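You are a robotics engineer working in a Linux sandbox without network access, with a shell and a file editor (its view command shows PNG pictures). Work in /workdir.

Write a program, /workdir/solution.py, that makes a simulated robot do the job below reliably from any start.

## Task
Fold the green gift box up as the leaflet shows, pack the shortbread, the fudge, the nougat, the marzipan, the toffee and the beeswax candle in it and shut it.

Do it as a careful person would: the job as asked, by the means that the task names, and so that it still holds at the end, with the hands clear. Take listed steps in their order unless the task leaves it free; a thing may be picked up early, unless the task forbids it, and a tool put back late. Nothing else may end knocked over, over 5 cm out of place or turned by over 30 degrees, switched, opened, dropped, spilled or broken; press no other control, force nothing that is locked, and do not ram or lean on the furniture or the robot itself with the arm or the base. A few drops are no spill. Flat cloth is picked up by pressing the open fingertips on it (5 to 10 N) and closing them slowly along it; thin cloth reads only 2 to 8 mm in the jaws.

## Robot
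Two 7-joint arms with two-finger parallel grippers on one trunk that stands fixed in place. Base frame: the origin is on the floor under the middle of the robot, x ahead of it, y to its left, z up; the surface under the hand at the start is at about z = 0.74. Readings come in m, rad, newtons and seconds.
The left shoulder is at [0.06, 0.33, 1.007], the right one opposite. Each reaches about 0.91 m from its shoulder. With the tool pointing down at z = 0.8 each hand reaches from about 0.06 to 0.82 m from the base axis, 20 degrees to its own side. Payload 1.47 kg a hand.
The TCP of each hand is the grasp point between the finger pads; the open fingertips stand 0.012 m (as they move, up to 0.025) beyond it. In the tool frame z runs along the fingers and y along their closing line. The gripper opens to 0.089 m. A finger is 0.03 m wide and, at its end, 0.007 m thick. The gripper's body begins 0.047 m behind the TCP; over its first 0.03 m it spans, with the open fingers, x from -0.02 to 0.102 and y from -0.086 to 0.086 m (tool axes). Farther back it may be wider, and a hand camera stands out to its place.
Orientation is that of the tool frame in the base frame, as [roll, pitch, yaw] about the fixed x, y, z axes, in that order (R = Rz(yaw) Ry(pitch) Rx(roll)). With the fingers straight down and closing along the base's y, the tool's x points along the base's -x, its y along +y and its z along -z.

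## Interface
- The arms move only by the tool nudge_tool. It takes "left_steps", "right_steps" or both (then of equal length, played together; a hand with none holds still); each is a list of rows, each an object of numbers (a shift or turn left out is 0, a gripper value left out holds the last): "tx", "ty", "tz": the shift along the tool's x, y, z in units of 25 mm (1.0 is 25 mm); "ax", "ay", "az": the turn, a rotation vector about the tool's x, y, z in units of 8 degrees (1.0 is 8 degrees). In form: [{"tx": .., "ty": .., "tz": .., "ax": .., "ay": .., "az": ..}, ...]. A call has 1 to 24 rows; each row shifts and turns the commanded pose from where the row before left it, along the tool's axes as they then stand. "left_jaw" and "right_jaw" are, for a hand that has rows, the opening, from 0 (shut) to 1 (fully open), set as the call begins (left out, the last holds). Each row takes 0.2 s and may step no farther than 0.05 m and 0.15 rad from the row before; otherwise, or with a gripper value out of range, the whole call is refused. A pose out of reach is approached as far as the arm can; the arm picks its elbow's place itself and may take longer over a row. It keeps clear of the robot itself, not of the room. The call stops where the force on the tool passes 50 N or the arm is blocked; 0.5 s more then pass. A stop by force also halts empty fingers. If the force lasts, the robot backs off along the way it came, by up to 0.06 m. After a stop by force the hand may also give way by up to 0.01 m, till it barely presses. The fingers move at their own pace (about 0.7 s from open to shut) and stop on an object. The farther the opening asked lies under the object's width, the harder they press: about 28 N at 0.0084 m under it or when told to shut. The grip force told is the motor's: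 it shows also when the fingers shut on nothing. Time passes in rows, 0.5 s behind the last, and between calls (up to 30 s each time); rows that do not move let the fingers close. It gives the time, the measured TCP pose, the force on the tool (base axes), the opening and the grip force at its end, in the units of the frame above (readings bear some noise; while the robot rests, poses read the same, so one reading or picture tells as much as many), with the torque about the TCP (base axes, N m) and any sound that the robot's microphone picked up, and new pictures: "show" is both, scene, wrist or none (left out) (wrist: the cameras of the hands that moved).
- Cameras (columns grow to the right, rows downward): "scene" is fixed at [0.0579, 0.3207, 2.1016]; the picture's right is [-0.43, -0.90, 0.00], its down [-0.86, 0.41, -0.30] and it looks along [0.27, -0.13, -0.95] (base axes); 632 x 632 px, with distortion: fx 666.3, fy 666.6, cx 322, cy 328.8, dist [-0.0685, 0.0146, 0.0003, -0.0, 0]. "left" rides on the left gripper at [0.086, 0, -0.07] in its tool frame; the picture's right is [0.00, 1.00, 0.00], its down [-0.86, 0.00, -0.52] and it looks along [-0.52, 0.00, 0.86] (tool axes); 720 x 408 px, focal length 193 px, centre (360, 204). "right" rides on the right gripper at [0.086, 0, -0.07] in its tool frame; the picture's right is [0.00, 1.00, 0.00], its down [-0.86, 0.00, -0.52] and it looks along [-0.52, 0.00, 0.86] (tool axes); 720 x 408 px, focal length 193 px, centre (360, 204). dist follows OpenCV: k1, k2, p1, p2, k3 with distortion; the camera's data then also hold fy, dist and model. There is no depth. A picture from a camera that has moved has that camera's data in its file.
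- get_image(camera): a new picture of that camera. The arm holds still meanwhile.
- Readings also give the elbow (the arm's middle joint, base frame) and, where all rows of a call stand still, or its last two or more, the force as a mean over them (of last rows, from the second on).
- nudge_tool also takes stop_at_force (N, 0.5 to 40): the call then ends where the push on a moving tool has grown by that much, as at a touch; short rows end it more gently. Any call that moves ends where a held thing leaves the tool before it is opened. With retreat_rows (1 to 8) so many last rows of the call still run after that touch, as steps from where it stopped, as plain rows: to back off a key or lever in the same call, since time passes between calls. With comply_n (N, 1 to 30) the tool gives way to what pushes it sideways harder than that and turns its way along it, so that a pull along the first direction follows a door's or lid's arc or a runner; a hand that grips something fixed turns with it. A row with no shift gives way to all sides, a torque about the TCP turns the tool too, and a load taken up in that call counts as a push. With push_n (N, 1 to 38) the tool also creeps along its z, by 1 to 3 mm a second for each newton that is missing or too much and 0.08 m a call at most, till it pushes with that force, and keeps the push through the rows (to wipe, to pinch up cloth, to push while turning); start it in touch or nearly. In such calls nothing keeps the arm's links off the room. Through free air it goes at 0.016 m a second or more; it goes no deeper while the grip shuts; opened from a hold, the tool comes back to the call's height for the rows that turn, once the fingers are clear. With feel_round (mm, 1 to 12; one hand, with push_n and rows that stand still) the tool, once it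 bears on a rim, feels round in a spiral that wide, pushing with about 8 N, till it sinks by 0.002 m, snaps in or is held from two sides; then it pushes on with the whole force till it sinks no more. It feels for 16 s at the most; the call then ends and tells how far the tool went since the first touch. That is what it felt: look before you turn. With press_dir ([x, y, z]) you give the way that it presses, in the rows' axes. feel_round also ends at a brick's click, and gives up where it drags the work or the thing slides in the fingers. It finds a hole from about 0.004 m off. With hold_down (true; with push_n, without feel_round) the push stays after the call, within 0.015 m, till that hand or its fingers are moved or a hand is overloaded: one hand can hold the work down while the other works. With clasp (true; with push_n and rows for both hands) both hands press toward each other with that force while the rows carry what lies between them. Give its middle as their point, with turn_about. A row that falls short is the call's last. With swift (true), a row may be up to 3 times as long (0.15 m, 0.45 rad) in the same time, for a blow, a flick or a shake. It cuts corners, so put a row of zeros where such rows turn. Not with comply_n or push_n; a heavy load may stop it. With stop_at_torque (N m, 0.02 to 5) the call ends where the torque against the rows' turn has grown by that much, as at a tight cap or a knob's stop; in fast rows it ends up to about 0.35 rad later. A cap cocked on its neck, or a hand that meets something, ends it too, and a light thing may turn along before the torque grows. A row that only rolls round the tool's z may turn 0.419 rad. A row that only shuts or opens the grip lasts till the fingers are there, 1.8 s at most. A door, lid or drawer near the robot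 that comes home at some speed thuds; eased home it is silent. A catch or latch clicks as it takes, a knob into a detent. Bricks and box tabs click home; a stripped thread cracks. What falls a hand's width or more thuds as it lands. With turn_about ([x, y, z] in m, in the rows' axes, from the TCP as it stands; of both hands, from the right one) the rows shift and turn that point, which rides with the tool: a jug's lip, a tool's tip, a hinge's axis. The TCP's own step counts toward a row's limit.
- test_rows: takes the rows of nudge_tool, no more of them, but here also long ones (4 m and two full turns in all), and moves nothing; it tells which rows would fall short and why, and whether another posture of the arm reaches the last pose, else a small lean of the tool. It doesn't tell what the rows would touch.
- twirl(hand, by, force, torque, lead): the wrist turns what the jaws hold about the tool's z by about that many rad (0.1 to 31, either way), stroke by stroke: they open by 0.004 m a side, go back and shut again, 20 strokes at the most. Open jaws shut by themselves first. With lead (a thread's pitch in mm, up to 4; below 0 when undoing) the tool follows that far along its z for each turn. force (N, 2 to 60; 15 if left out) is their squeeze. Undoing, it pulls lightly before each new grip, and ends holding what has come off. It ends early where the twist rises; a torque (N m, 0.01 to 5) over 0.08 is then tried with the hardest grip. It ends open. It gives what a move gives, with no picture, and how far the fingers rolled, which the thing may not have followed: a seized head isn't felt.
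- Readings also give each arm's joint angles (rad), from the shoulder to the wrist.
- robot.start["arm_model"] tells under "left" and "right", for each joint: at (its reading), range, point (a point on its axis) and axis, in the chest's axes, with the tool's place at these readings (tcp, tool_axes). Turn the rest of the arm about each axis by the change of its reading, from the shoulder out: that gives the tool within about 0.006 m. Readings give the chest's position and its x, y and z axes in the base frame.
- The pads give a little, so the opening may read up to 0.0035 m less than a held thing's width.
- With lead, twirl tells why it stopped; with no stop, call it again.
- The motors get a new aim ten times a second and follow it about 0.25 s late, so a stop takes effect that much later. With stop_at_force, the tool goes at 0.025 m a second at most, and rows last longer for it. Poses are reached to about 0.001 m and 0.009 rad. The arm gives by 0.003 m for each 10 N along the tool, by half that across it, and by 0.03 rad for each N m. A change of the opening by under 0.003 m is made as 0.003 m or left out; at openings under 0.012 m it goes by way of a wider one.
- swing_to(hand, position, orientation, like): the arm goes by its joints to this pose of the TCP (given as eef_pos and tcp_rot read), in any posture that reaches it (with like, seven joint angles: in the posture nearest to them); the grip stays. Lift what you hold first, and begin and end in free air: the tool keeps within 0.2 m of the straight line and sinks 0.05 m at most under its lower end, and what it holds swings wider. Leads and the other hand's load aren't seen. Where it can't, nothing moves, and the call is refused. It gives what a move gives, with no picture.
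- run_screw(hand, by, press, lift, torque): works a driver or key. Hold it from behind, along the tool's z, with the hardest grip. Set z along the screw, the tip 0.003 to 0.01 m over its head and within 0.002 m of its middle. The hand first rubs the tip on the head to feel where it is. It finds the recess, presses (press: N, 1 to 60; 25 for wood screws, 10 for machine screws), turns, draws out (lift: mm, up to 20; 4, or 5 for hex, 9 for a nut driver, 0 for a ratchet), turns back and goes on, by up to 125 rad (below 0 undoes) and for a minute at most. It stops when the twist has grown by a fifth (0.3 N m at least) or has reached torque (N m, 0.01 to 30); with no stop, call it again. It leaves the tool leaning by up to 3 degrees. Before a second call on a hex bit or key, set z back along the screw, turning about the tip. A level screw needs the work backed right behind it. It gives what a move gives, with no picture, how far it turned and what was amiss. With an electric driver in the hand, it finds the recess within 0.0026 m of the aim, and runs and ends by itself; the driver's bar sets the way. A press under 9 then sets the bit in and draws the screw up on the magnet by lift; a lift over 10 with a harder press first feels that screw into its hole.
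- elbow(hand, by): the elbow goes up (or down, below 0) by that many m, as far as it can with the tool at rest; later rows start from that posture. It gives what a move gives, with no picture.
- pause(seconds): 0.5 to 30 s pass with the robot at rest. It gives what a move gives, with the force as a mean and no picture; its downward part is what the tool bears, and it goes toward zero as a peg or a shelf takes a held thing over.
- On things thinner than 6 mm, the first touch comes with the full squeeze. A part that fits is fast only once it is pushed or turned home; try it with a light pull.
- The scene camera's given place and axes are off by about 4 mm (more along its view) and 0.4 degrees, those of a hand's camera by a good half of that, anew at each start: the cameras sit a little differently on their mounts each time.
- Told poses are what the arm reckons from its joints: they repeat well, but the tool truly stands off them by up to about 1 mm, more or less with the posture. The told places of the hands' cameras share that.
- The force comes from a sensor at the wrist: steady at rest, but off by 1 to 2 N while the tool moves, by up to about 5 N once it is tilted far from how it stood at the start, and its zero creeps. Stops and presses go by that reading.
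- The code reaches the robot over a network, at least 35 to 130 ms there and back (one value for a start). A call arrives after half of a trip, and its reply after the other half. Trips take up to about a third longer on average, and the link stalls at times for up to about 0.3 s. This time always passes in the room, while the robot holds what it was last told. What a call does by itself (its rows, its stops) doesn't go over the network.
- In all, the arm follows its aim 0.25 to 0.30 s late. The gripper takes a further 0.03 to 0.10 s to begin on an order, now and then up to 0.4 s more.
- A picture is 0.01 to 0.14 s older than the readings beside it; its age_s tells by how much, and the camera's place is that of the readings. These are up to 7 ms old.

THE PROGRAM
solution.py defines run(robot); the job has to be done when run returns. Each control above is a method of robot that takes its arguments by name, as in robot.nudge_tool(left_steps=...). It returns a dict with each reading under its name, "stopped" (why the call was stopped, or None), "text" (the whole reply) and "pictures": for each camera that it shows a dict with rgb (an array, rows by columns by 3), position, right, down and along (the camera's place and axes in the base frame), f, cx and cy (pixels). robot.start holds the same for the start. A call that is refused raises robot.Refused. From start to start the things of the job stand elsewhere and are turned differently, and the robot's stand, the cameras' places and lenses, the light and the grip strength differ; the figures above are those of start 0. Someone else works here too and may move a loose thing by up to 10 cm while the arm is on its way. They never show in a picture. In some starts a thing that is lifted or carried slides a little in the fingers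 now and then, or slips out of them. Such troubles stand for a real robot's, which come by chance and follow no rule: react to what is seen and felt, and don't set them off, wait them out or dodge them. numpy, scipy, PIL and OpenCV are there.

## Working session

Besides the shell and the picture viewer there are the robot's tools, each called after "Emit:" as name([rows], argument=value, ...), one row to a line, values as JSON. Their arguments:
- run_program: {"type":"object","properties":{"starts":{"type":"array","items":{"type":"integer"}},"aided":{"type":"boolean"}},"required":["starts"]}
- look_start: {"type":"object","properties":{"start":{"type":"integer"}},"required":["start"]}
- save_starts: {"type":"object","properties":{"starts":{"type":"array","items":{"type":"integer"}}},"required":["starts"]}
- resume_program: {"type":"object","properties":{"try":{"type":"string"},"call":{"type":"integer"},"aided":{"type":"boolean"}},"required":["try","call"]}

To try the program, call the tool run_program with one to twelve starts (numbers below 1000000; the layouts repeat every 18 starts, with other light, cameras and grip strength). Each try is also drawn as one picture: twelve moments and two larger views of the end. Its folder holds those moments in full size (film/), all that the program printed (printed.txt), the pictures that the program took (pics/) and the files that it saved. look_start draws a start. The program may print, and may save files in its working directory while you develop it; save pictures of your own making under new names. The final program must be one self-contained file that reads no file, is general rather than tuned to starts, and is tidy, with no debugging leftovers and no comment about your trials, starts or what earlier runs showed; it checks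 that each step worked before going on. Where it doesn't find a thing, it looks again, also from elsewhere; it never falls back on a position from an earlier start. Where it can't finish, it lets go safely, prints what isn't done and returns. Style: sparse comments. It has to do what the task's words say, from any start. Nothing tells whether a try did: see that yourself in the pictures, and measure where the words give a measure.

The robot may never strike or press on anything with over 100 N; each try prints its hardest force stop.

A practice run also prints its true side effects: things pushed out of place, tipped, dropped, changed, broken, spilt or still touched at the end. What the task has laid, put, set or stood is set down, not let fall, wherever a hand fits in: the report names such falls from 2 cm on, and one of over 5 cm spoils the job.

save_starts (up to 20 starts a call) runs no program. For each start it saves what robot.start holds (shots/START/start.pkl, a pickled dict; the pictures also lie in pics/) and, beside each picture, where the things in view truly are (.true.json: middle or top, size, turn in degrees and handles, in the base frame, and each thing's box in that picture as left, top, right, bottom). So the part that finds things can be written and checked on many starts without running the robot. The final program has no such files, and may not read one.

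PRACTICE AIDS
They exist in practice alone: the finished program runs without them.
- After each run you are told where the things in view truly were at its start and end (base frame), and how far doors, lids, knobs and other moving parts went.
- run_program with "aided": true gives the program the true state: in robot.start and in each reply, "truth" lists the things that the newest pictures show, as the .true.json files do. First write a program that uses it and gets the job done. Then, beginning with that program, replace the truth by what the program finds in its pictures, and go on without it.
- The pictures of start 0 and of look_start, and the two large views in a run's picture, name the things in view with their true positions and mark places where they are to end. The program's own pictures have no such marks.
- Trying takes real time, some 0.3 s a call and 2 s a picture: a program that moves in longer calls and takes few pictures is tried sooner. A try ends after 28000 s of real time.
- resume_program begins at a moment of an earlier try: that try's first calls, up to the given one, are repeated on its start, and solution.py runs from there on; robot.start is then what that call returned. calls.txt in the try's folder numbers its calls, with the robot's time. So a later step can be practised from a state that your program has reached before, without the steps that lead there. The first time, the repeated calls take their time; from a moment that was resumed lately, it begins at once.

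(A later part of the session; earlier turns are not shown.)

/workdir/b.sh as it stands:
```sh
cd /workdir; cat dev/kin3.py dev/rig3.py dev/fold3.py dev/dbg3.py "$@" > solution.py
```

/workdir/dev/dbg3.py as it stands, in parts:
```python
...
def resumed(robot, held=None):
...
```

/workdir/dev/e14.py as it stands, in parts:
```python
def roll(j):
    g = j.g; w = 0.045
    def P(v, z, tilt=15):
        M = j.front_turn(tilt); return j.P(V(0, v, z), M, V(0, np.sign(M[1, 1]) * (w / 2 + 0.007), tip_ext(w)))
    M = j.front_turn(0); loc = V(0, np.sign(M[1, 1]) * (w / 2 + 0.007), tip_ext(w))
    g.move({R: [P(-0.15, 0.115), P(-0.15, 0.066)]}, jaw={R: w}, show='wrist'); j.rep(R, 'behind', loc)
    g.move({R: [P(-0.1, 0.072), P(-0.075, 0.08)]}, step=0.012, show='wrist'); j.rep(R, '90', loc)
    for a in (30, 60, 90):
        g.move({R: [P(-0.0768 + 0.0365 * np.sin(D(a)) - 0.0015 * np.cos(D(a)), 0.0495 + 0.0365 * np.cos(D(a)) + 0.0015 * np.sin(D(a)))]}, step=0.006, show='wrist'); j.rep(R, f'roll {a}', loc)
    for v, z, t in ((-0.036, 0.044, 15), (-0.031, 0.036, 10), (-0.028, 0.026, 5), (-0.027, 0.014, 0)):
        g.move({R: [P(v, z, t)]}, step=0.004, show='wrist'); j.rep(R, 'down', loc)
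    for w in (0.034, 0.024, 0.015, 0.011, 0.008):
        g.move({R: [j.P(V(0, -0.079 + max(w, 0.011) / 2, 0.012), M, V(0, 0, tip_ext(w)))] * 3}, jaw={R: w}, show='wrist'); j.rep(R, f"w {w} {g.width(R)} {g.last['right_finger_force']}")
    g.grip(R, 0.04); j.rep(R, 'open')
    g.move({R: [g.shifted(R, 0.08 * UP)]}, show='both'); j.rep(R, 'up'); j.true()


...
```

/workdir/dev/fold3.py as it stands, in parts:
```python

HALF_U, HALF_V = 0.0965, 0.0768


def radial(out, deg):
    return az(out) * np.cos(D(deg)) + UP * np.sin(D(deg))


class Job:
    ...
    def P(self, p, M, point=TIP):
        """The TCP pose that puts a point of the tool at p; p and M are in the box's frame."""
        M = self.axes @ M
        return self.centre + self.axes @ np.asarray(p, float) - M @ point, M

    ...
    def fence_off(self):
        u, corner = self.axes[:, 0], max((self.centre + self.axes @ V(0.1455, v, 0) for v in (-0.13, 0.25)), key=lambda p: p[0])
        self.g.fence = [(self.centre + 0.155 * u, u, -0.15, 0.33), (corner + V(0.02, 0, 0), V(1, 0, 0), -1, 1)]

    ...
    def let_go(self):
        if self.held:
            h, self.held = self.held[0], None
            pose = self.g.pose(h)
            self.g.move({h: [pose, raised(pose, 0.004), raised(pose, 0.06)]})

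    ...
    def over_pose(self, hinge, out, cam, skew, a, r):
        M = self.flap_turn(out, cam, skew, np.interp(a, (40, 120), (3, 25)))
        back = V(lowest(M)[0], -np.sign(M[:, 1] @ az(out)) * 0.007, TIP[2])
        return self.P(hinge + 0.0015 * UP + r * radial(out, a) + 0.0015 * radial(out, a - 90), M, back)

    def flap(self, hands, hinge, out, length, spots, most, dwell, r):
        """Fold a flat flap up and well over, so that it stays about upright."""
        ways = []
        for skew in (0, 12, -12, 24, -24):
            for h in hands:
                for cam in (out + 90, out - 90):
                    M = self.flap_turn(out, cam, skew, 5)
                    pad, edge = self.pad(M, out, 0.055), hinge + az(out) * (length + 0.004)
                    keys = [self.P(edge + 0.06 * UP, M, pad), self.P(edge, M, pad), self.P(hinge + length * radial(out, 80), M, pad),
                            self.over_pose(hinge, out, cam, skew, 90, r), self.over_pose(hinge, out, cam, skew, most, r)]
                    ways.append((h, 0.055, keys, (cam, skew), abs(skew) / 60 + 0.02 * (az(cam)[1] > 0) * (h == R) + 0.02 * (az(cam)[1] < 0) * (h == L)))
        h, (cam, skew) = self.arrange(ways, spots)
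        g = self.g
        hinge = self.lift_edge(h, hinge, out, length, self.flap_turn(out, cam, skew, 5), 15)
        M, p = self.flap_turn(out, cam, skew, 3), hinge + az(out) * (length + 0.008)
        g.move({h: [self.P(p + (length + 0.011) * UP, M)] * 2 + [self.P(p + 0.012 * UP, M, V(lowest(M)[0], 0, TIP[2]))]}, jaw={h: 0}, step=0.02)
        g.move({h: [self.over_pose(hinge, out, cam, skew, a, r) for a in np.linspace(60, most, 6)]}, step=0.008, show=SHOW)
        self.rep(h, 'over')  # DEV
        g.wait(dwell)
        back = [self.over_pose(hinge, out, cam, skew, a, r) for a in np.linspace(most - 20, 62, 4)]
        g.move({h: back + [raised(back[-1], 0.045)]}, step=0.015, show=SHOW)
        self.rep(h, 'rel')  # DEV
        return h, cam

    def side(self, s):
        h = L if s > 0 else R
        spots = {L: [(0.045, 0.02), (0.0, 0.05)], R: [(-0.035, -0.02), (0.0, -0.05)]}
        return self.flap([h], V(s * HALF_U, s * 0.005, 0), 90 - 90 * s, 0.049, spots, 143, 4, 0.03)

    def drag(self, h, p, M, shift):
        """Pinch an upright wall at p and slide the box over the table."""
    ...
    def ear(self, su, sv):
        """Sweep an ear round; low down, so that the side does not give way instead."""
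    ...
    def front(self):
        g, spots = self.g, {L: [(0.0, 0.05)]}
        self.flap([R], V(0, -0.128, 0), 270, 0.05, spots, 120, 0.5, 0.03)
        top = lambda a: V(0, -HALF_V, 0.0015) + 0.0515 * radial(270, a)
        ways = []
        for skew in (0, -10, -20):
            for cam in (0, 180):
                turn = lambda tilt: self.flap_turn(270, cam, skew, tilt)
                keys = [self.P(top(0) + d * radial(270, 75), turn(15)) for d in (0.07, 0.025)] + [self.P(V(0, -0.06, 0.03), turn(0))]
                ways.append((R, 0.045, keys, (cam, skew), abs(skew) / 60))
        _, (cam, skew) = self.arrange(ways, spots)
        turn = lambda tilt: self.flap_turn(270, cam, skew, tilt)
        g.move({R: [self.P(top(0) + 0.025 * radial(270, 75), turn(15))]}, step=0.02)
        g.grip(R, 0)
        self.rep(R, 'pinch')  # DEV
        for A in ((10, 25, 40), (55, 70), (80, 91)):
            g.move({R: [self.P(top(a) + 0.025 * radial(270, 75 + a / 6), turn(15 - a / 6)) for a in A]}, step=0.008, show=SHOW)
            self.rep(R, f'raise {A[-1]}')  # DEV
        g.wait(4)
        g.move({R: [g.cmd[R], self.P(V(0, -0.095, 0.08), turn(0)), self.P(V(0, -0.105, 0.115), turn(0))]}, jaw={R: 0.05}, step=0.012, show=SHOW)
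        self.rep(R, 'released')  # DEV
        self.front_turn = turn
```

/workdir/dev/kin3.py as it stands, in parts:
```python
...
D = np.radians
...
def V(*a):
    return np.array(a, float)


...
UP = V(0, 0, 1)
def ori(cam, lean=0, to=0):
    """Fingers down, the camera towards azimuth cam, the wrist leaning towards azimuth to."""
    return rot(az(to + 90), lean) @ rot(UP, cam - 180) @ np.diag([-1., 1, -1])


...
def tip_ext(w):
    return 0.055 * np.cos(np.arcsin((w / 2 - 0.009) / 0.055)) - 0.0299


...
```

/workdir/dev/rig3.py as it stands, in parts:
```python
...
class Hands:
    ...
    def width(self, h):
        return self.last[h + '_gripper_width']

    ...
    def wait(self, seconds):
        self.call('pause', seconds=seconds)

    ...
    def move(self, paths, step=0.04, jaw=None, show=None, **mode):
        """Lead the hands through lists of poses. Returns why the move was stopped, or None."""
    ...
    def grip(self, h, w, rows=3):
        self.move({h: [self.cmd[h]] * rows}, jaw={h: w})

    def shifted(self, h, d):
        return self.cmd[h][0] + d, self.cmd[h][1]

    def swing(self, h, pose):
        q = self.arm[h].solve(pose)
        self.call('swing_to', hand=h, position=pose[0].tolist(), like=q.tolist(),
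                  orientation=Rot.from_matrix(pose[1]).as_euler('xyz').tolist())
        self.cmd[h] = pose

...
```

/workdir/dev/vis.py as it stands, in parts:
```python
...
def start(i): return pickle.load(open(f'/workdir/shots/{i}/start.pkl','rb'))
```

View /workdir/runs/021_start5/film.png

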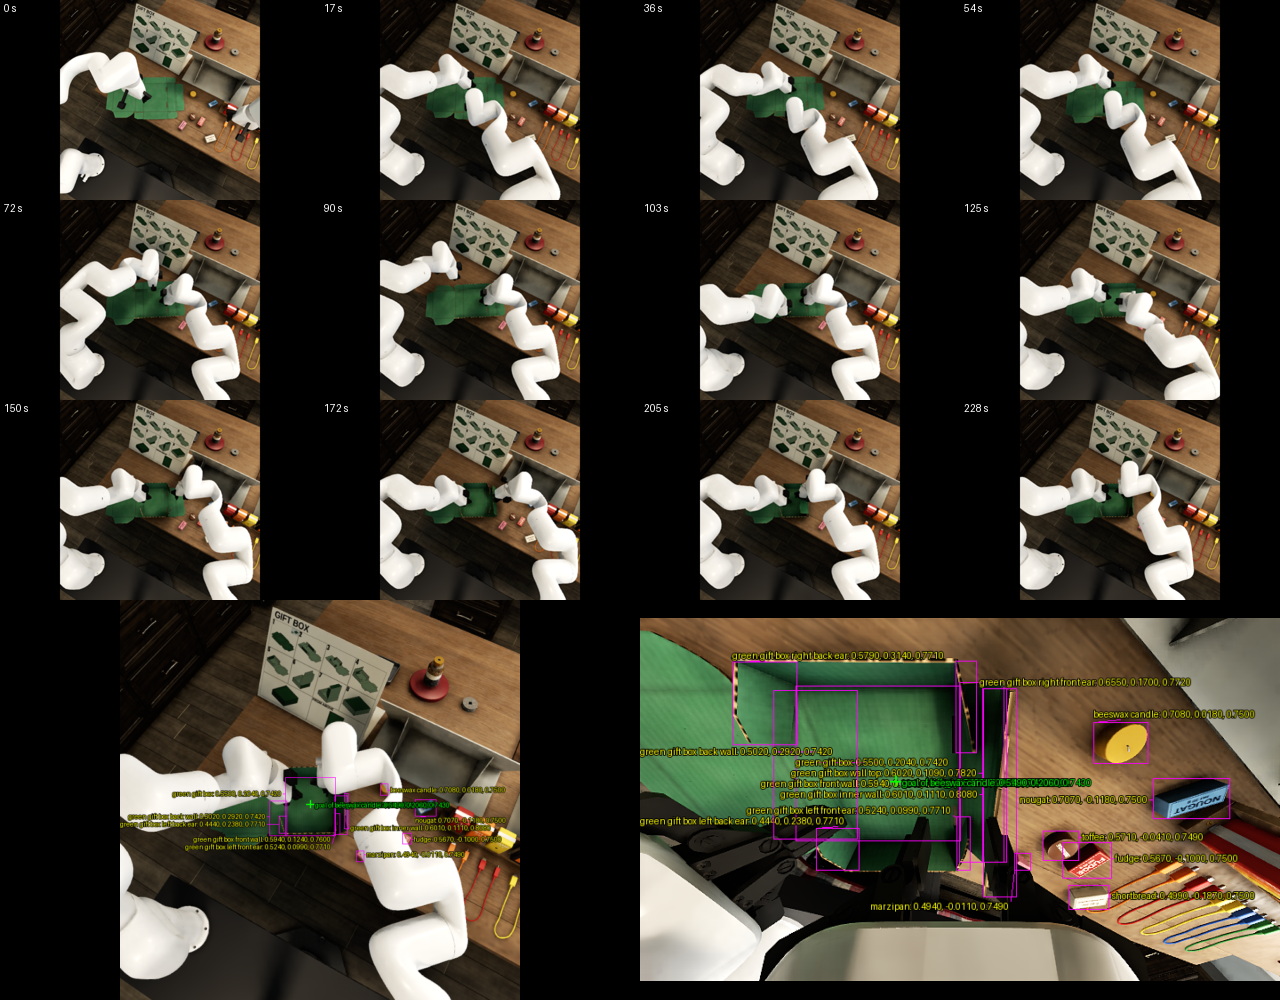

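```bash
cd /workdir; cat dev/mont.py; cd runs/021_start5/pics; python ../../../dev/mont.py /tmp/m.png 118_right.png 120_right.png 122_right.png 123_right.png 124_right.png 125_right.png 126_right.png 127_right.png 128_right.png 131_right.png 134_right.png 139_right.png 2>&1 | tail -3; cat ../calls.txt | tail -45
```

```text
import sys,glob
from PIL import Image, ImageDraw
def mont(files,out,cols=2,scale=1.0,crop=None):
    ims=[Image.open(f).convert('RGB') for f in files]
    if crop: ims=[i.crop(crop) for i in ims]
    ims=[i.resize((int(i.width*scale),int(i.height*scale)),Image.LANCZOS) for i in ims]
    w=max(i.width for i in ims); h=max(i.height for i in ims)
    W=Image.new('RGB',(w*cols,h*((len(ims)+cols-1)//cols)))
    for k,(i,f) in enumerate(zip(ims,files)):
        ImageDraw.Draw(i).text((3,3),f.split('/')[-1],fill=(255,255,0)); W.paste(i,((k%cols)*w,(k//cols)*h))
    W.save(out)
if __name__=='__main__':
    import argparse; a=argparse.ArgumentParser(); a.add_argument('f',nargs='+'); a.add_argument('-c',type=int,default=2); a.add_argument('-s',type=float,default=1); a.add_argument('-k',default=None); a.add_argument('-o',default='/workdir/pics/m.png'); a=a.parse_args()
    mont(a.f,a.o,a.c,a.s,tuple(map(int,a.k.split(','))) if a.k else None)
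    fp = builtins.open(filename, "rb")
FileNotFoundError: [Errno 2] No such file or directory: '/tmp/m.png'
66 146.4 s nudge_tool
67 150.0 s nudge_tool
68 151.0 s nudge_tool
69 153.1 s nudge_tool
70 153.1 s get_image
71 153.3 s get_image
72 153.4 s get_image
73 154.8 s nudge_tool
74 156.0 s nudge_tool
75 157.6 s nudge_tool
76 159.2 s nudge_tool
77 160.8 s nudge_tool
78 162.4 s nudge_tool
79 164.0 s nudge_tool
80 165.8 s nudge_tool
81 167.6 s nudge_tool
82 169.5 s nudge_tool
83 172.3 s nudge_tool
84 173.4 s pause
85 176.2 s nudge_tool
86 177.6 s nudge_tool
87 179.6 s nudge_tool
88 181.2 s nudge_tool
89 183.1 s nudge_tool
90 184.5 s nudge_tool
91 186.0 s nudge_tool
92 190.6 s pause
93 193.1 s nudge_tool
94 194.7 s nudge_tool
95 197.7 s nudge_tool
96 198.9 s nudge_tool
97 200.4 s nudge_tool
98 201.8 s nudge_tool
99 203.0 s nudge_tool
100 204.8 s nudge_tool
101 206.0 s nudge_tool
102 207.2 s nudge_tool
103 208.5 s nudge_tool
104 210.2 s nudge_tool
105 211.5 s nudge_tool
106 212.7 s nudge_tool
107 218.7 s nudge_tool
108 225.7 s nudge_tool
109 226.8 s nudge_tool
110 228.3 s nudge_tool
```

```bash
cd /workdir/runs/021_start5/pics; python ../../../dev/mont.py 118_right.png 120_right.png 123_right.png 125_right.png 126_right.png 127_right.png 128_right.png 131_right.png 134_right.png 139_right.png -c 2 -k 120,100,600,408 -s 1.3
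```

```text
(no output)
```

View /workdir/pics/m.png

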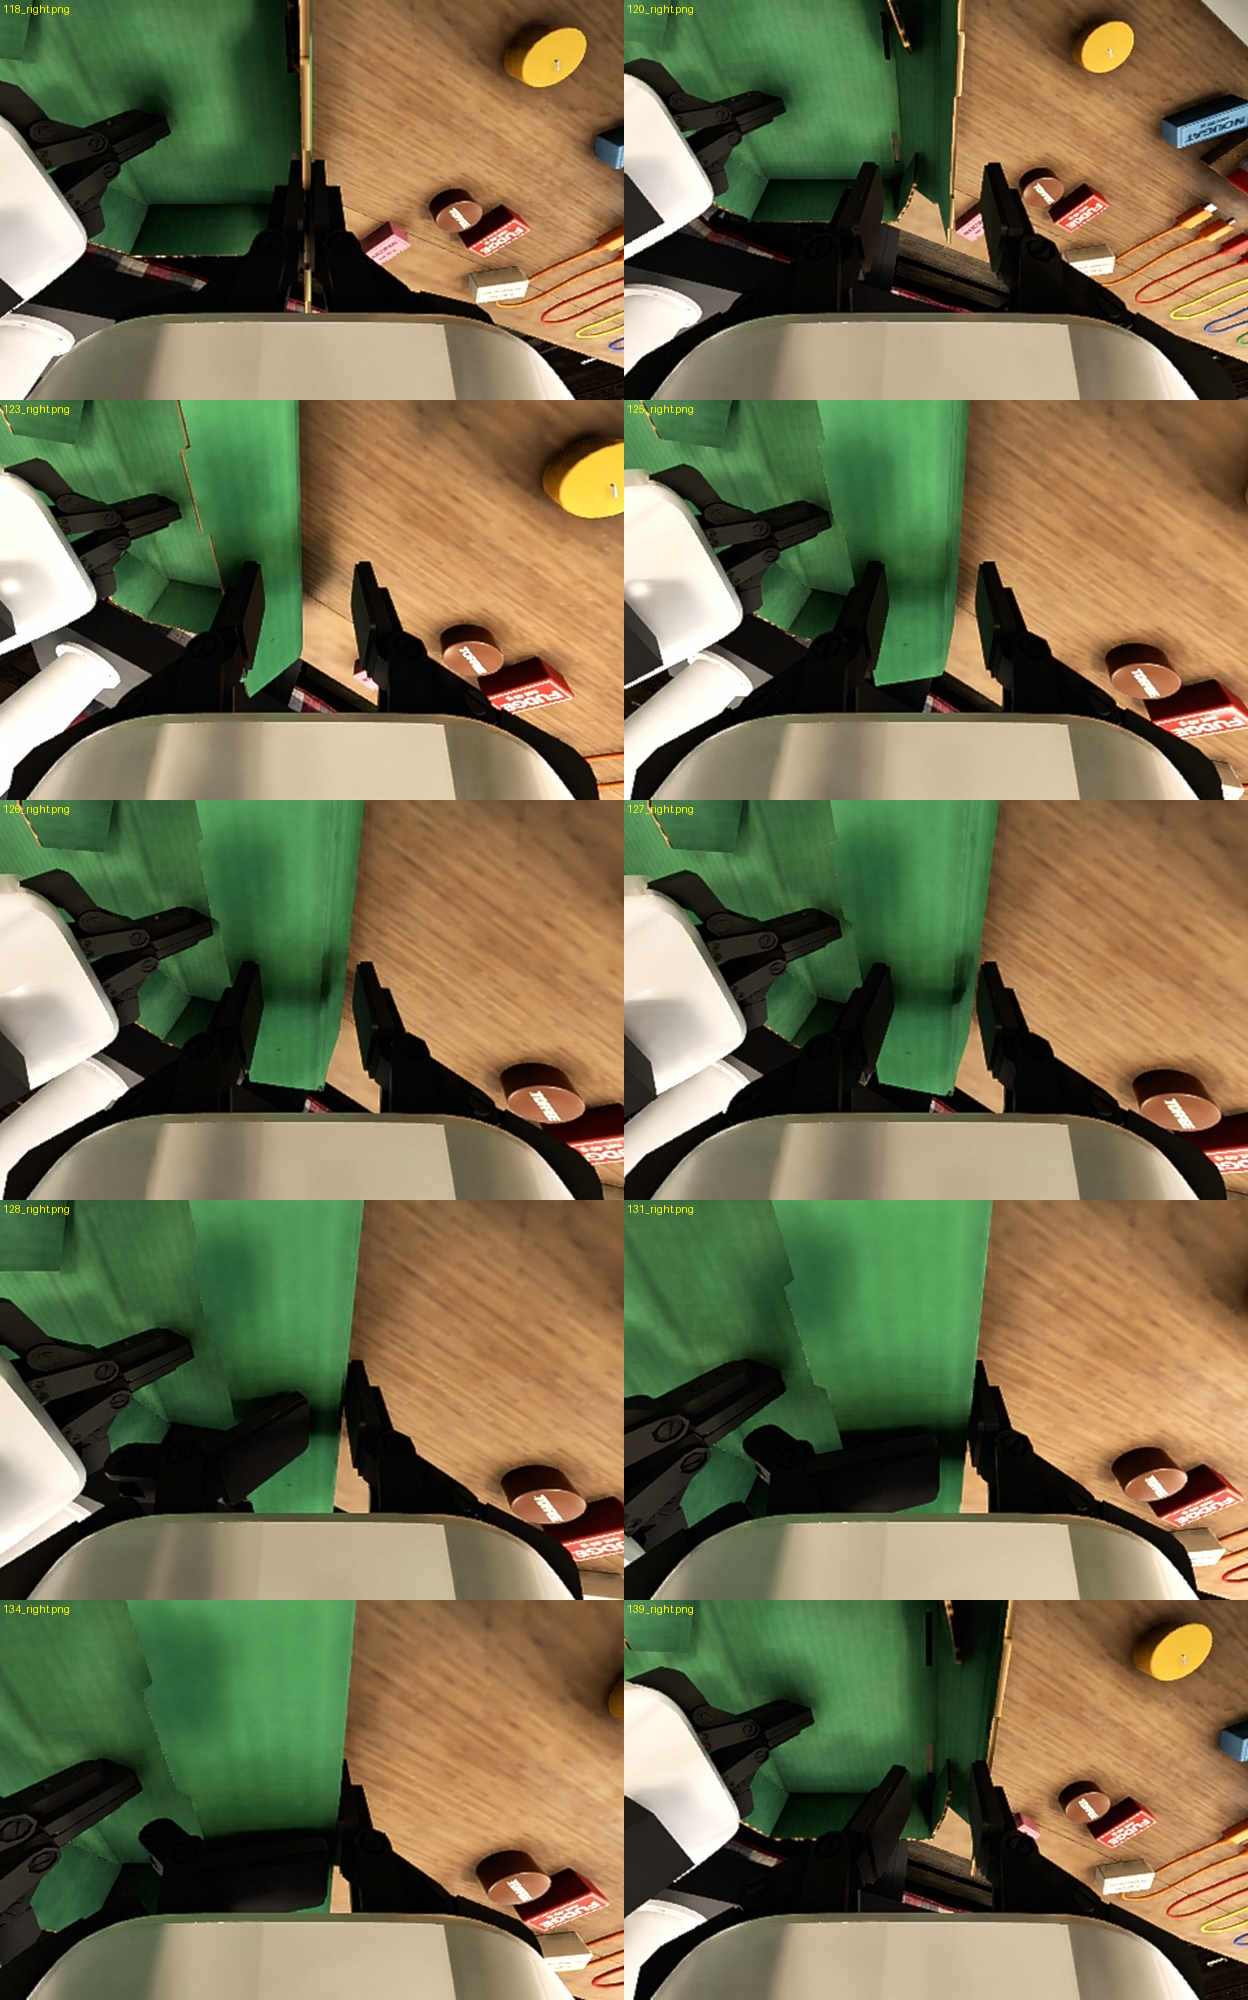

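```bash
cd /workdir; grep -E "ls=|rs=" runs/020_start5/log.txt | cut -c1-200 | awk '{o=""; for(i=1;i<=NF;i++) if ($i ~ /^(#|t=|ls=|rs=|[lr][bf]e=)/ || i==2) o=o" "$i; print o}'; cat dev/vis.py; cat dev/fake.py
```

```text
 #10 a12 t=27.3 ls=5
 #11 a25 t=28.9 ls=19
 #12 a46 t=30.6 ls=44
 #13 a70 t=32.2 ls=67
 #14 off t=33.9 ls=31
 #16 over t=38.7 ls=133
 #18 rel t=45.3 ls=77
 #22 pinch t=50.7 ls=84
 #30 hold t=62.7 ls=77
 #32 in t=65.3 ls=76
 #33 in t=66.9 rs=5 ls=76
 #34 a12 t=68.5 rs=10 ls=76
 #35 a25 t=70.1 rs=22 ls=76
 #36 a46 t=71.7 rs=44 ls=76
 #37 a70 t=73.4 rs=67 ls=76
 #38 off t=75.2 rs=31 ls=76
 #40 over t=80.0 rs=130 ls=76
 #42 rel t=87.4 rs=75 ls=76
 #45 ear t=94.3 rbe=138 rs=75 ls=76
 #46 rel t=96.3 rbe=69 rs=73 ls=76
 #48 ear t=103.3 lbe=145 ls=74 rs=73
 #49 rel t=105.3 lbe=73 rs=73 ls=73
 #54 hold t=114.8 lbe=73 rbe=69 ls=73 rs=73
 #55 ear t=118.6 lfe=139 ls=76 lbe=73 rbe=69 rs=73
 #56 rel t=120.6 lfe=70 lbe=73 rbe=69 ls=74 rs=73
 #62 hold t=133.7 ls=74 lfe=70 lbe=73 rs=73
 #63 ear t=137.9 rfe=140 rs=73 ls=74 lfe=70 lbe=73
 #64 rel t=140.9 rfe=71 ls=74 lfe=70 lbe=73 rs=69
 #69 hold t=153.1 lbe=73 rbe=69 ls=74 rs=69
 #76 off t=164.5 lbe=73 rbe=69 ls=74 rs=69
 #82 off t=176.2 lbe=73 rbe=69 ls=74 rs=69
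 #89 off t=188.2 lbe=73 rbe=69 ls=74 rs=69
 #94 off t=197.7 lbe=73 rbe=69 ls=74 rs=69
import numpy as np, cv2, pickle, json
def project(cam,P):
    d=np.asarray(P,float)-np.asarray(cam['position'])
    x=d@np.asarray(cam['right']); y=d@np.asarray(cam['down']); z=d@np.asarray(cam['along'])
    x=x/z;y=y/z
    if cam.get('dist') is not None:
        k1,k2,p1,p2,k3=cam['dist']; r2=x*x+y*y; s=1+k1*r2+k2*r2**2+k3*r2**3
        x,y=x*s+2*p1*x*y+p2*(r2+2*x*x), y*s+p1*(r2+2*y*y)+2*p2*x*y
    return np.stack([cam['cx']+cam['f']*x,cam['cy']+cam.get('fy',cam['f'])*y],-1)
def ortho(cam,c,yaw,xr,yr,res,z):
    xs=np.arange(xr[0],xr[1],res); ys=np.arange(yr[0],yr[1],res)
    Y,X=np.meshgrid(ys[::-1],xs[::-1])
    P=np.stack([c[0]+X*np.cos(yaw)-Y*np.sin(yaw),c[1]+X*np.sin(yaw)+Y*np.cos(yaw),np.full_like(X,z)],-1)
    uv=project(cam,P).astype(np.float32)
    return cv2.remap(cam['rgb'],uv[...,0],uv[...,1],cv2.INTER_CUBIC)
def truth(i):
    T={}
    for c in ['scene','left','right']:
        for t in json.load(open(f'/workdir/shots/{i}/pics/000_{c}.true.json'))['things']: T[t['name']]=t
    return T
def start(i): return pickle.load(open(f'/workdir/shots/{i}/start.pkl','rb'))
import sys,os,re; sys.path.insert(0,'/workdir/dev')
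import numpy as np, kin3 as K, vis
from scipy.spatial.transform import Rotation as Rot
class Fake:
    dry=True
    class Refused(Exception): pass
    def __init__(s,i,box=None):
        st=vis.start(i); s.arm={h:K.Arm(st,h) for h in('left','right')}
        s.q={h:np.array(st[h+'_joint angles']) for h in s.arm}; s.w={h:0.0888 for h in s.arm}
        s.cmd={h:(np.array(st[h+'_eef_pos']),Rot.from_euler('xyz',st[h+'_tcp_rot']).as_matrix()) for h in s.arm}
        T=vis.truth(i)
        if box is not None: T['green gift box'].update(centre=[box[0],box[1],0.741],yaw=box[2])
        s.start=dict(st,truth=list(T.values())); s.t=0; s.push={}; s.gap=1; s.bad=[]; s.n=0
    def reply(s):
        o=dict(clock=round(s.t,1),stopped=None,text='',pictures={}); s.n+=1
        for h in s.arm:
            p,M=s.cmd[h]; w=s.w[h]
            low=min((p+M@K.V(x,y,K.tip_ext(w)))[2] for x in(-.015,.015) for y in(-w/2-.007,w/2+.007))
            F=np.zeros(3);T=np.zeros(3)
            if low<0.743 and w<0.001:
                c=s.arm[h].give(s.q[h],K.UP,np.zeros(3))[0][2]; F[2]=(0.743-low)/c; p=p+K.UP*(0.743-low)
            F=F+s.push.get(h,0)
            o.update({h+'_eef_pos':p,h+'_tcp_rot':Rot.from_matrix(M).as_euler('xyz'),h+'_joint angles':s.q[h],h+'_gripper_width':w,h+'_ft_force':F,h+'_torque':T,h+'_finger_force':0})
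        return o
    def nudge_tool(s,**a):
        H=[h for h in s.arm if h+'_steps' in a]; n=len(a[H[0]+'_steps']); assert 1<=n<=24
        for h in H:
            if h+'_jaw' in a: s.w[h]=a[h+'_jaw']*0.0888
        s.push={H[0]:-s.cmd[H[0]][1]@np.array(a['press_dir'])*a['push_n']} if 'press_dir' in a else {}
        for k in range(n):
            for h in H:
                r=a[h+'_steps'][k]; p,M=s.cmd[h]; t=np.array([r[x] for x in('tx','ty','tz')])*0.025; v=np.radians([8*r[x] for x in('ax','ay','az')])
                assert np.linalg.norm(t)<=0.0501 and (np.linalg.norm(v)<=0.1501 or np.linalg.norm(v[:2])<1e-6 and abs(v[2])<0.419)
                s.cmd[h]=(p+M@t,M@K.rotvec(v)); q=s.arm[h].ik(s.cmd[h],s.q[h])
                if q is None or s.arm[h].slack(q)<0: s.bad.append((s.n,h,'reach'))
                if q is not None: s.q[h]=q
            g=K.segment_gaps(*[s.arm[h].capsules(s.q[h],s.w[h]) for h in s.arm]).min(); s.gap=min(s.gap,g)
            if g<0.005: s.bad.append((s.n,'gap',round(g,3)))
        s.t+=0.2*n+0.7; return s.reply()
    def swing_to(s,hand,position,orientation,like):
        s.cmd[hand]=(np.array(position),Rot.from_euler('xyz',orientation).as_matrix()); s.q[hand]=np.array(like); s.t+=5; return s.reply()
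    def pause(s,seconds): s.t+=seconds; return s.reply()
def one(a):
    i,box=a
    d=f'/tmp/dry/{i}' if box is None else '/tmp/dry/r%.3f'%box[0]; os.makedirs(d,exist_ok=True); os.chdir(d)
    G={}; exec(compile(open('/workdir/solution.py').read(),'solution.py','exec'),G); f=Fake(i,box); import time; t=time.process_time()
    try: G['run'](f); res='ok'
    except G['Failed'] as e: res='FAILED '+str(e)
    log=open('log.txt').read()
    sc=' '.join(m[0][0].upper()+m[1][:3]+'/'+m[2][2:]+'*'*(int(m[3])-1) for m in re.findall(r'arrange (\w+) score (\S+) cost (\S+) \S+ moves (\d)',log))
    tr=[float(x) for x in re.findall(r'travel \w+ score (\S+)',log)]
    return f"{i if box is None else np.round(box,3)} {res} t={f.t:.0f} cpu={time.process_time()-t:.0f} gap={f.gap:.3f} {sc} {f.bad[:2]}"
if __name__=='__main__':
    from multiprocessing import Pool
    A=[(int(x),None) for x in sys.argv[1:]] or [(i,None) for i in range(18)]
    with Pool(2) as p:
        for r in p.imap(one,A): print(r,flush=True)
```

```bash
cd /workdir; python - <<'E'
import re
s=open('dev/fold3.py').read()
s=s.replace("np.interp(a, (40, 120), (3, 25))","np.interp(a, (40, 120, 140, 170), (3, 25, 25, 8))")
s=s.replace("spots, 143, 4, 0.03)","spots, MOST, 3, 0.033)")
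s=s.replace("HALF_U, HALF_V = 0.0965, 0.0768","HALF_U, HALF_V = 0.0965, 0.0768\nMOST = 165")
s=s.replace("np.linspace(60, most, 6)]}, step=0.008","np.linspace(60, most, 8)]}, step=0.01")
s=s.replace("back = [self.over_pose(hinge, out, cam, skew, a, r) for a in np.linspace(most - 20, 62, 4)]","back = [self.over_pose(hinge, out, cam, skew, a, r) for a in np.linspace(most - 20, 62, 5)]")
s=s.replace("spots, 120, 0.5, 0.03)","spots, 140, 0.5, 0.033)")
s=s.replace("        g.wait(4)\n","        g.wait(2)\n")
open('dev/fold3.py','w').write(s)
E
cat > dev/e15.py <<'E'


def roll(j):
    g = j.g; w = 0.04
    M = j.front_turn(0); s = np.sign(M[1, 1]); mid = V(0, s * (w / 2 + 0.0035), tip_ext(w))
    def C(phi, wt, beta, r=0.037):
        th = phi + beta
        p = V(0, -HALF_V, 0.0015) + 0.0479 * radial(270, phi) + 0.0069 * radial(270, phi + wt) + r * radial(270, th)
        return j.P(p + (0.0015 + 0.003 * abs(np.sin(D(th)))) * radial(270, th - 90), M, mid)
    g.move({R: [j.P(V(0, -0.15, 0.115), M, mid), j.P(V(0, -0.145, 0.076), M, mid)]}, jaw={R: w}, show='wrist'); j.rep(R, 'behind', mid)
    for A in ([(46, 6, 35), (62, 8, 42)], [(70, 10, 65)], [(72, 11, 80), (74, 12, 95)], [(77, 20, 120)], [(78, 30, 140)]):
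        g.move({R: [C(*a) for a in A]}, step=0.008, show='wrist'); j.rep(R, f'roll {A[-1]}', mid)
    for w, outer, z in ((0.03, -0.088, 0.028), (0.021, -0.084, 0.024), (0.013, -0.080, 0.02), (0, -0.0734, 0.02)):
        g.move({R: [j.P(V(0, outer + w / 2, z), M, V(0, 0, tip_ext(w)))] * 3}, jaw={R: w}, show='wrist'); j.rep(R, f"w {w} {g.width(R)} {g.last['right_finger_force']}")
    g.grip(R, 0.04); j.rep(R, 'open')
    g.move({R: [g.shifted(R, 0.08 * UP)]}, show='both'); j.rep(R, 'up'); j.true()


def run(robot):
    if robot.start['clock'] > 1:
        j = resumed(robot, (L, (0.0, 0.05)))
    else:
        j = Job(robot); g = j.g; j.true(); j.fence_off()
        g.swing(L, (j.centre + V(0, 0.1, 0.22), ori(90))); g.swing(R, (V(0.48, -0.12, 0.92), ori(300)))
        h, cam = j.side(-1); j.true()
        j.drag(R, V(-HALF_U, 0, 0.028), ori(cam, 0, 180), V(-0.035, 0, 0)); j.true()
        j.side(1); j.true()
        for su, sv in ((1, 1), (-1, 1), (-1, -1), (1, -1)):
            j.ear(su, sv); j.true()
    j.front(); j.true()
    roll(j)
    j.let_go()
E
sh b.sh dev/e15.py; export OMP_NUM_THREADS=1; python dev/fake.py 3 5 7
```

```text
3 ok t=197 cpu=10 gap=0.029 R1.0/02* L1.0/00* L1.0/05 L1.0/21 R1.0/06* R1.0/05 R1.0/00 R1.0/00 []
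5 ok t=216 cpu=4 gap=0.023 R1.0/00* L1.0/00* L1.0/05 L1.0/05 R1.0/05* L0.8/22* R1.0/00* R1.0/00* []
7 ok t=204 cpu=10 gap=0.023 R1.0/02* L1.0/00* L1.0/05 R0.6/21* R1.0/06 R1.0/05 R1.0/20* R0.9/00 []
```

Emit:
run_program(starts=[3,5,7], aided=true)

```text
start 3: the program ran to its end; ended at 211 s after 106 calls; force stops 2, the hardest at 57 N; side effects: none; picture: runs/022_start3/film.png
truly, at the start (base frame, m): green gift box middle [0.421, 0.12, 0.741], turned 6.0 degrees; shortbread middle [0.309, -0.157, 0.75], turned 174.0 degrees; green gift box inside top [0.421, 0.122, 0.743], turned 6.0 degrees; fudge middle [0.313, -0.075, 0.75], turned -84.0 degrees; nougat middle [0.259, -0.07, 0.75], turned -96.0 degrees; marzipan middle [0.376, -0.163, 0.749], turned 100.0 degrees; toffee middle [0.414, -0.238, 0.749], turned -97.0 degrees; beeswax candle middle [0.287, -0.229, 0.75], turned 101.0 degrees; orange flat plug middle [0.403, -0.343, 0.745], turned -95.0 degrees; brushroll leaflet middle [0.652, -0.2, 0.873], turned 85.0 degrees; orange round plug middle [0.4, -0.389, 0.746], turned -95.0 degrees; orange charging lead middle [0.303, -0.358, 0.742]; green gift box left side middle [0.301, 0.108, 0.741], turned to -0.0 degrees (shut 90.0, open 0.0); green gift box front wall middle [0.431, 0.02, 0.741], turned to -0.0 degrees (shut 90.0, open 0.0); green gift box left front ear middle [0.311, 0.006, 0.741], turned to -0.0 degrees (shut 90.0, open 0.0); green gift box inner wall middle [0.437, -0.034, 0.741], turned to -0.0 degrees (shut 90.0, open 0.0)
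truly, at the end (base frame, m): green gift box middle [0.384, 0.116, 0.742], turned 7.0 degrees; shortbread middle [0.309, -0.157, 0.75], turned 174.0 degrees; green gift box inside top [0.384, 0.117, 0.743], turned 7.0 degrees; fudge middle [0.301, -0.079, 0.75], turned -73.0 degrees; nougat middle [0.259, -0.07, 0.75], turned -96.0 degrees; marzipan middle [0.376, -0.163, 0.749], turned 100.0 degrees; toffee middle [0.414, -0.238, 0.749], turned -97.0 degrees; beeswax candle middle [0.287, -0.229, 0.75], turned 101.0 degrees; green gift box inner wall middle [0.397, 0.007, 0.807], turned to 43.6 degrees (shut 90.0, open 0.0); green gift box wall top middle [0.397, 0.006, 0.781], turned to 3.5 degrees (shut 90.0, open 0.0); green gift box front wall middle [0.395, 0.024, 0.76], turned to 49.3 degrees (shut 90.0, open 0.0); green gift box right back ear middle [0.449, 0.207, 0.769], turned to 69.2 degrees (shut 90.0, open 0.0); green gift box back wall middle [0.372, 0.216, 0.742], turned to 0.0 degrees (shut 90.0, open 0.0); green gift box right front ear middle [0.465, 0.046, 0.77], turned to 79.1 degrees (shut 90.0, open 0.0); green gift box left back ear middle [0.299, 0.189, 0.769], turned to 68.2 degrees (shut 90.0, open 0.0); green gift box left front ear middle [0.322, 0.029, 0.77], turned to 79.9 degrees (shut 90.0, open 0.0)
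truly, parts that move: green gift box left side turns from 90 (shut) to 0 (open) degrees: -0 at the start, -0 to 150.2 on the way, 81.4 at the end; green gift box front wall turns from 90 (shut) to 0 (open) degrees: -0 at the start, -0 to 93.8 on the way, 49.3 at the end; green gift box left front ear turns from 90 (shut) to 0 (open) degrees: -0 at the start, -41.5 to 135.4 on the way, 79.9 at the end; green gift box inner wall turns from 90 (shut) to 0 (open) degrees: -0 at the start, -0 to 128.3 on the way, 43.6 at the end; green gift box back wall turns from 90 (shut) to 0 (open) degrees: -0 at the start, -0.1 to -0 on the way, 0 at the end; green gift box lid turns from 90 (shut) to 0 (open) degrees: 0 at the start, 0 to 0.1 on the way, 0 at the end; green gift box right back ear turns from 90 (shut) to 0 (open) degrees: 0 at the start, -15.8 to 137.5 on the way, 69.2 at the end; green gift box left back ear turns from 90 (shut) to 0 (open) degrees: 0 at the start, -41.4 to 135.9 on the way, 68.2 at the end

start 5: the program crashed; ended at 73 s after 37 calls; force stops 0; side effects: none; picture: runs/022_start5/film.png
truly, at the start (base frame, m): green gift box middle [0.581, 0.22, 0.741], turned 29.0 degrees; shortbread middle [0.499, -0.187, 0.75], turned -46.0 degrees; green gift box inside top [0.58, 0.222, 0.743], turned 29.0 degrees; fudge middle [0.567, -0.1, 0.75], turned 175.0 degrees; nougat middle [0.707, -0.118, 0.75], turned 145.0 degrees; marzipan middle [0.494, -0.011, 0.749], turned -10.0 degrees; toffee middle [0.571, -0.041, 0.749], turned -109.0 degrees; beeswax candle middle [0.708, 0.018, 0.75], turned -120.0 degrees; orange charging lead middle [0.523, -0.258, 0.742]; orange flat plug middle [0.623, -0.238, 0.745], turned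 -92.0 degrees; orange round plug middle [0.622, -0.284, 0.746], turned -92.0 degrees; green gift box left back ear middle [0.427, 0.25, 0.741], turned to 0.0 degrees (shut 90.0, open 0.0); red flat plug middle [0.62, -0.338, 0.745], turned -92.0 degrees; green gift box left side middle [0.476, 0.162, 0.741], turned to -0.0 degrees (shut 90.0, open 0.0); red charging lead middle [0.52, -0.358, 0.742]; green gift box back wall middle [0.533, 0.309, 0.741], turned to -0.0 degrees (shut 90.0, open 0.0)
truly, at the end (base frame, m): green gift box middle [0.591, 0.228, 0.742], turned 30.0 degrees; shortbread middle [0.499, -0.187, 0.75], turned -46.0 degrees; green gift box inside top [0.591, 0.23, 0.743], turned 30.0 degrees; fudge middle [0.567, -0.1, 0.75], turned 175.0 degrees; nougat middle [0.707, -0.118, 0.75], turned 145.0 degrees; marzipan middle [0.494, -0.011, 0.749], turned -10.0 degrees; toffee middle [0.571, -0.041, 0.749], turned -109.0 degrees; beeswax candle middle [0.708, 0.018, 0.75], turned -120.0 degrees; green gift box left side middle [0.489, 0.169, 0.752], turned to 25.2 degrees (shut 90.0, open 0.0); green gift box right side middle [0.696, 0.289, 0.742], turned to 0.1 degrees (shut 90.0, open 0.0); green gift box left back ear middle [0.439, 0.255, 0.752], turned to 0.0 degrees (shut 90.0, open 0.0); green gift box back wall middle [0.541, 0.315, 0.742], turned to 0.0 degrees (shut 90.0, open 0.0); green gift box left front ear middle [0.541, 0.08, 0.752], turned to 0.0 degrees (shut 90.0, open 0.0); green gift box front wall middle [0.642, 0.141, 0.742], turned to 0.1 degrees (shut 90.0, open 0.0); green gift box right back ear middle [0.645, 0.376, 0.742], turned to 0.0 degrees (shut 90.0, open 0.0); green gift box right front ear middle [0.747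, 0.201, 0.742], turned to 0.1 degrees (shut 90.0, open 0.0)
truly, parts that move: green gift box left back ear turns from 90 (shut) to 0 (open) degrees: 0 at the start, 0 to 0 on the way, 0 at the end; green gift box left side turns from 90 (shut) to 0 (open) degrees: -0 at the start, -0 to 59.3 on the way, 25.2 at the end; green gift box back wall turns from 90 (shut) to 0 (open) degrees: -0 at the start, -0 to -0 on the way, 0 at the end; green gift box right back ear turns from 90 (shut) to 0 (open) degrees: 0 at the start, 0 to 0 on the way, 0 at the end; green gift box right side turns from 90 (shut) to 0 (open) degrees: 0 at the start, 0 to 0.1 on the way, 0.1 at the end; green gift box lid turns from 90 (shut) to 0 (open) degrees: -0 at the start, -0 to -0 on the way, -0 at the end; green gift box right lid wing turns from 90 (shut) to 0 (open) degrees: 0 at the start, 0 to 0 on the way, 0 at the end; green gift box left front ear turns from 90 (shut) to 0 (open) degrees: -0 at the start, -0 to -0 on the way, 0 at the end
Traceback (most recent call last):
  File "solution.py", line 721, in run
    j.side(1); j.true()
    ~~~~~~^^^
  File "solution.py", line 565, in side
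    return self.flap([h], V(s * HALF_U, s * 0.005, 0), 90 - 90 * s, 0.049, spots, MOST, 3, 0.033)
           ~~~~~~~~~^^^^^^^^^^^^^^^^^^^^^^^^^^^^^^^^^^^^^^^^^^^^^^^^^^^^^^^^^^^^^^^^^^^^^^^^^^^^^
  File "solution.py", line 549, in flap
    h, (cam, skew) = self.arrange(ways, spots)
                     ~~~~~~~~~~~~^^^^^^^^^^^^^
  File "solution.py", line 458, in arrange
    raise Failed('the arms cannot reach this fold')
<run_path>.Failed: the arms cannot reach this fold

start 7: the program crashed; ended at 142 s after 65 calls; force stops 0; side effects: gift box lid is still touched; picture: runs/022_start7/film.png
truly, at the start (base frame, m): green gift box middle [0.354, 0.166, 0.741], turned -2.0 degrees; shortbread middle [0.314, -0.097, 0.75], turned -147.0 degrees; green gift box inside top [0.354, 0.167, 0.743], turned -2.0 degrees; fudge middle [0.464, -0.114, 0.75], turned -67.0 degrees; nougat middle [0.28, -0.19, 0.75], turned -99.0 degrees; marzipan middle [0.386, -0.088, 0.749], turned 73.0 degrees; toffee middle [0.544, -0.119, 0.749], turned 79.0 degrees; beeswax candle middle [0.385, -0.18, 0.75], turned -57.0 degrees; green gift box right side middle [0.474, 0.162, 0.741], turned to 0.0 degrees (shut 90.0, open 0.0); green gift box right front ear middle [0.471, 0.06, 0.741], turned to -0.0 degrees (shut 90.0, open 0.0); green gift box front wall middle [0.351, 0.065, 0.741], turned to -0.0 degrees (shut 90.0, open 0.0); green gift box right back ear middle [0.477, 0.262, 0.741], turned to 0.0 degrees (shut 90.0, open 0.0); green gift box wall top middle [0.35, 0.038, 0.741], turned to -0.0 degrees (shut 90.0, open 0.0); orange flat plug middle [0.457, -0.288, 0.745], turned -86.0 degrees; green gift box back wall middle [0.356, 0.266, 0.741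], turned to -0.0 degrees (shut 90.0, open 0.0); orange charging lead middle [0.359, -0.317, 0.742]
truly, at the end (base frame, m): green gift box middle [0.37, 0.157, 0.742], turned 18.0 degrees; shortbread middle [0.314, -0.097, 0.75], turned -147.0 degrees; green gift box inside top [0.37, 0.159, 0.743], turned 18.0 degrees; fudge middle [0.464, -0.114, 0.75], turned -67.0 degrees; marzipan middle [0.386, -0.088, 0.749], turned 73.0 degrees; green gift box lid middle [0.31, 0.344, 0.741], turned to 0.0 degrees (shut 90.0, open 0.0); green gift box back wall middle [0.34, 0.253, 0.741], turned to -0.0 degrees (shut 90.0, open 0.0); green gift box left front ear middle [0.326, 0.055, 0.77], turned to 69.0 degrees (shut 90.0, open 0.0); green gift box right back ear middle [0.418, 0.259, 0.77], turned to 69.4 degrees (shut 90.0, open 0.0); green gift box right lid wing middle [0.414, 0.381, 0.742], turned to 0.2 degrees (shut 90.0, open 0.0); green gift box front wall middle [0.401, 0.061, 0.742], turned to 0.9 degrees (shut 90.0, open 0.0); green gift box wall top middle [0.41, 0.035, 0.742], turned to 0.1 degrees (shut 90.0, open 0.0); green gift box left back ear middle [0.267, 0.218, 0.769], turned to 51.9 degrees (shut 90.0, open 0.0); green gift box inner wall middle [0.418, 0.01, 0.743], turned to 0.0 degrees (shut 90.0, open 0.0); green gift box left side middle [0.274, 0.126, 0.765], turned to 79.3 degrees (shut 90.0, open 0.0); green gift box lid flap middle [0.282, 0.431, 0.742], turned to 0.0 degrees (shut 90.0, open 0.0)
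truly, parts that move: green gift box right side turns from 90 (shut) to 0 (open) degrees: 0 at the start, 0 to 142.7 on the way, 78.4 at the end; green gift box right front ear turns from 90 (shut) to 0 (open) degrees: -0 at the start, -17.9 to -0 on the way, -4.7 at the end; green gift box front wall turns from 90 (shut) to 0 (open) degrees: -0 at the start, -0 to 0.9 on the way, 0.9 at the end; green gift box right back ear turns from 90 (shut) to 0 (open) degrees: 0 at the start, -17.9 to 136.6 on the way, 69.4 at the end; green gift box wall top turns from 90 (shut) to 0 (open) degrees: -0 at the start, -0 to 0.1 on the way, 0.1 at the end; green gift box back wall turns from 90 (shut) to 0 (open) degrees: -0 at the start, -4.2 to -0 on the way, -0 at the end; green gift box lid turns from 90 (shut) to 0 (open) degrees: 0 at the start, 0 to 3.2 on the way, 0 at the end; green gift box left back ear turns from 90 (shut) to 0 (open) degrees: 0 at the start, -27.9 to 104.6 on the way, 51.9 at the end
Traceback (most recent call last):
  File "solution.py", line 723, in run
    j.ear(su, sv); j.true()
    ~~~~~^^^^^^^^
  File "solution.py", line 602, in ear
    h, M = self.arrange(ways, spots)
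           ~~~~~~~~~~~~^^^^^^^^^^^^^
  File "solution.py", line 458, in arrange
    raise Failed('the arms cannot reach this fold')
<run_path>.Failed: the arms cannot reach this fold
```

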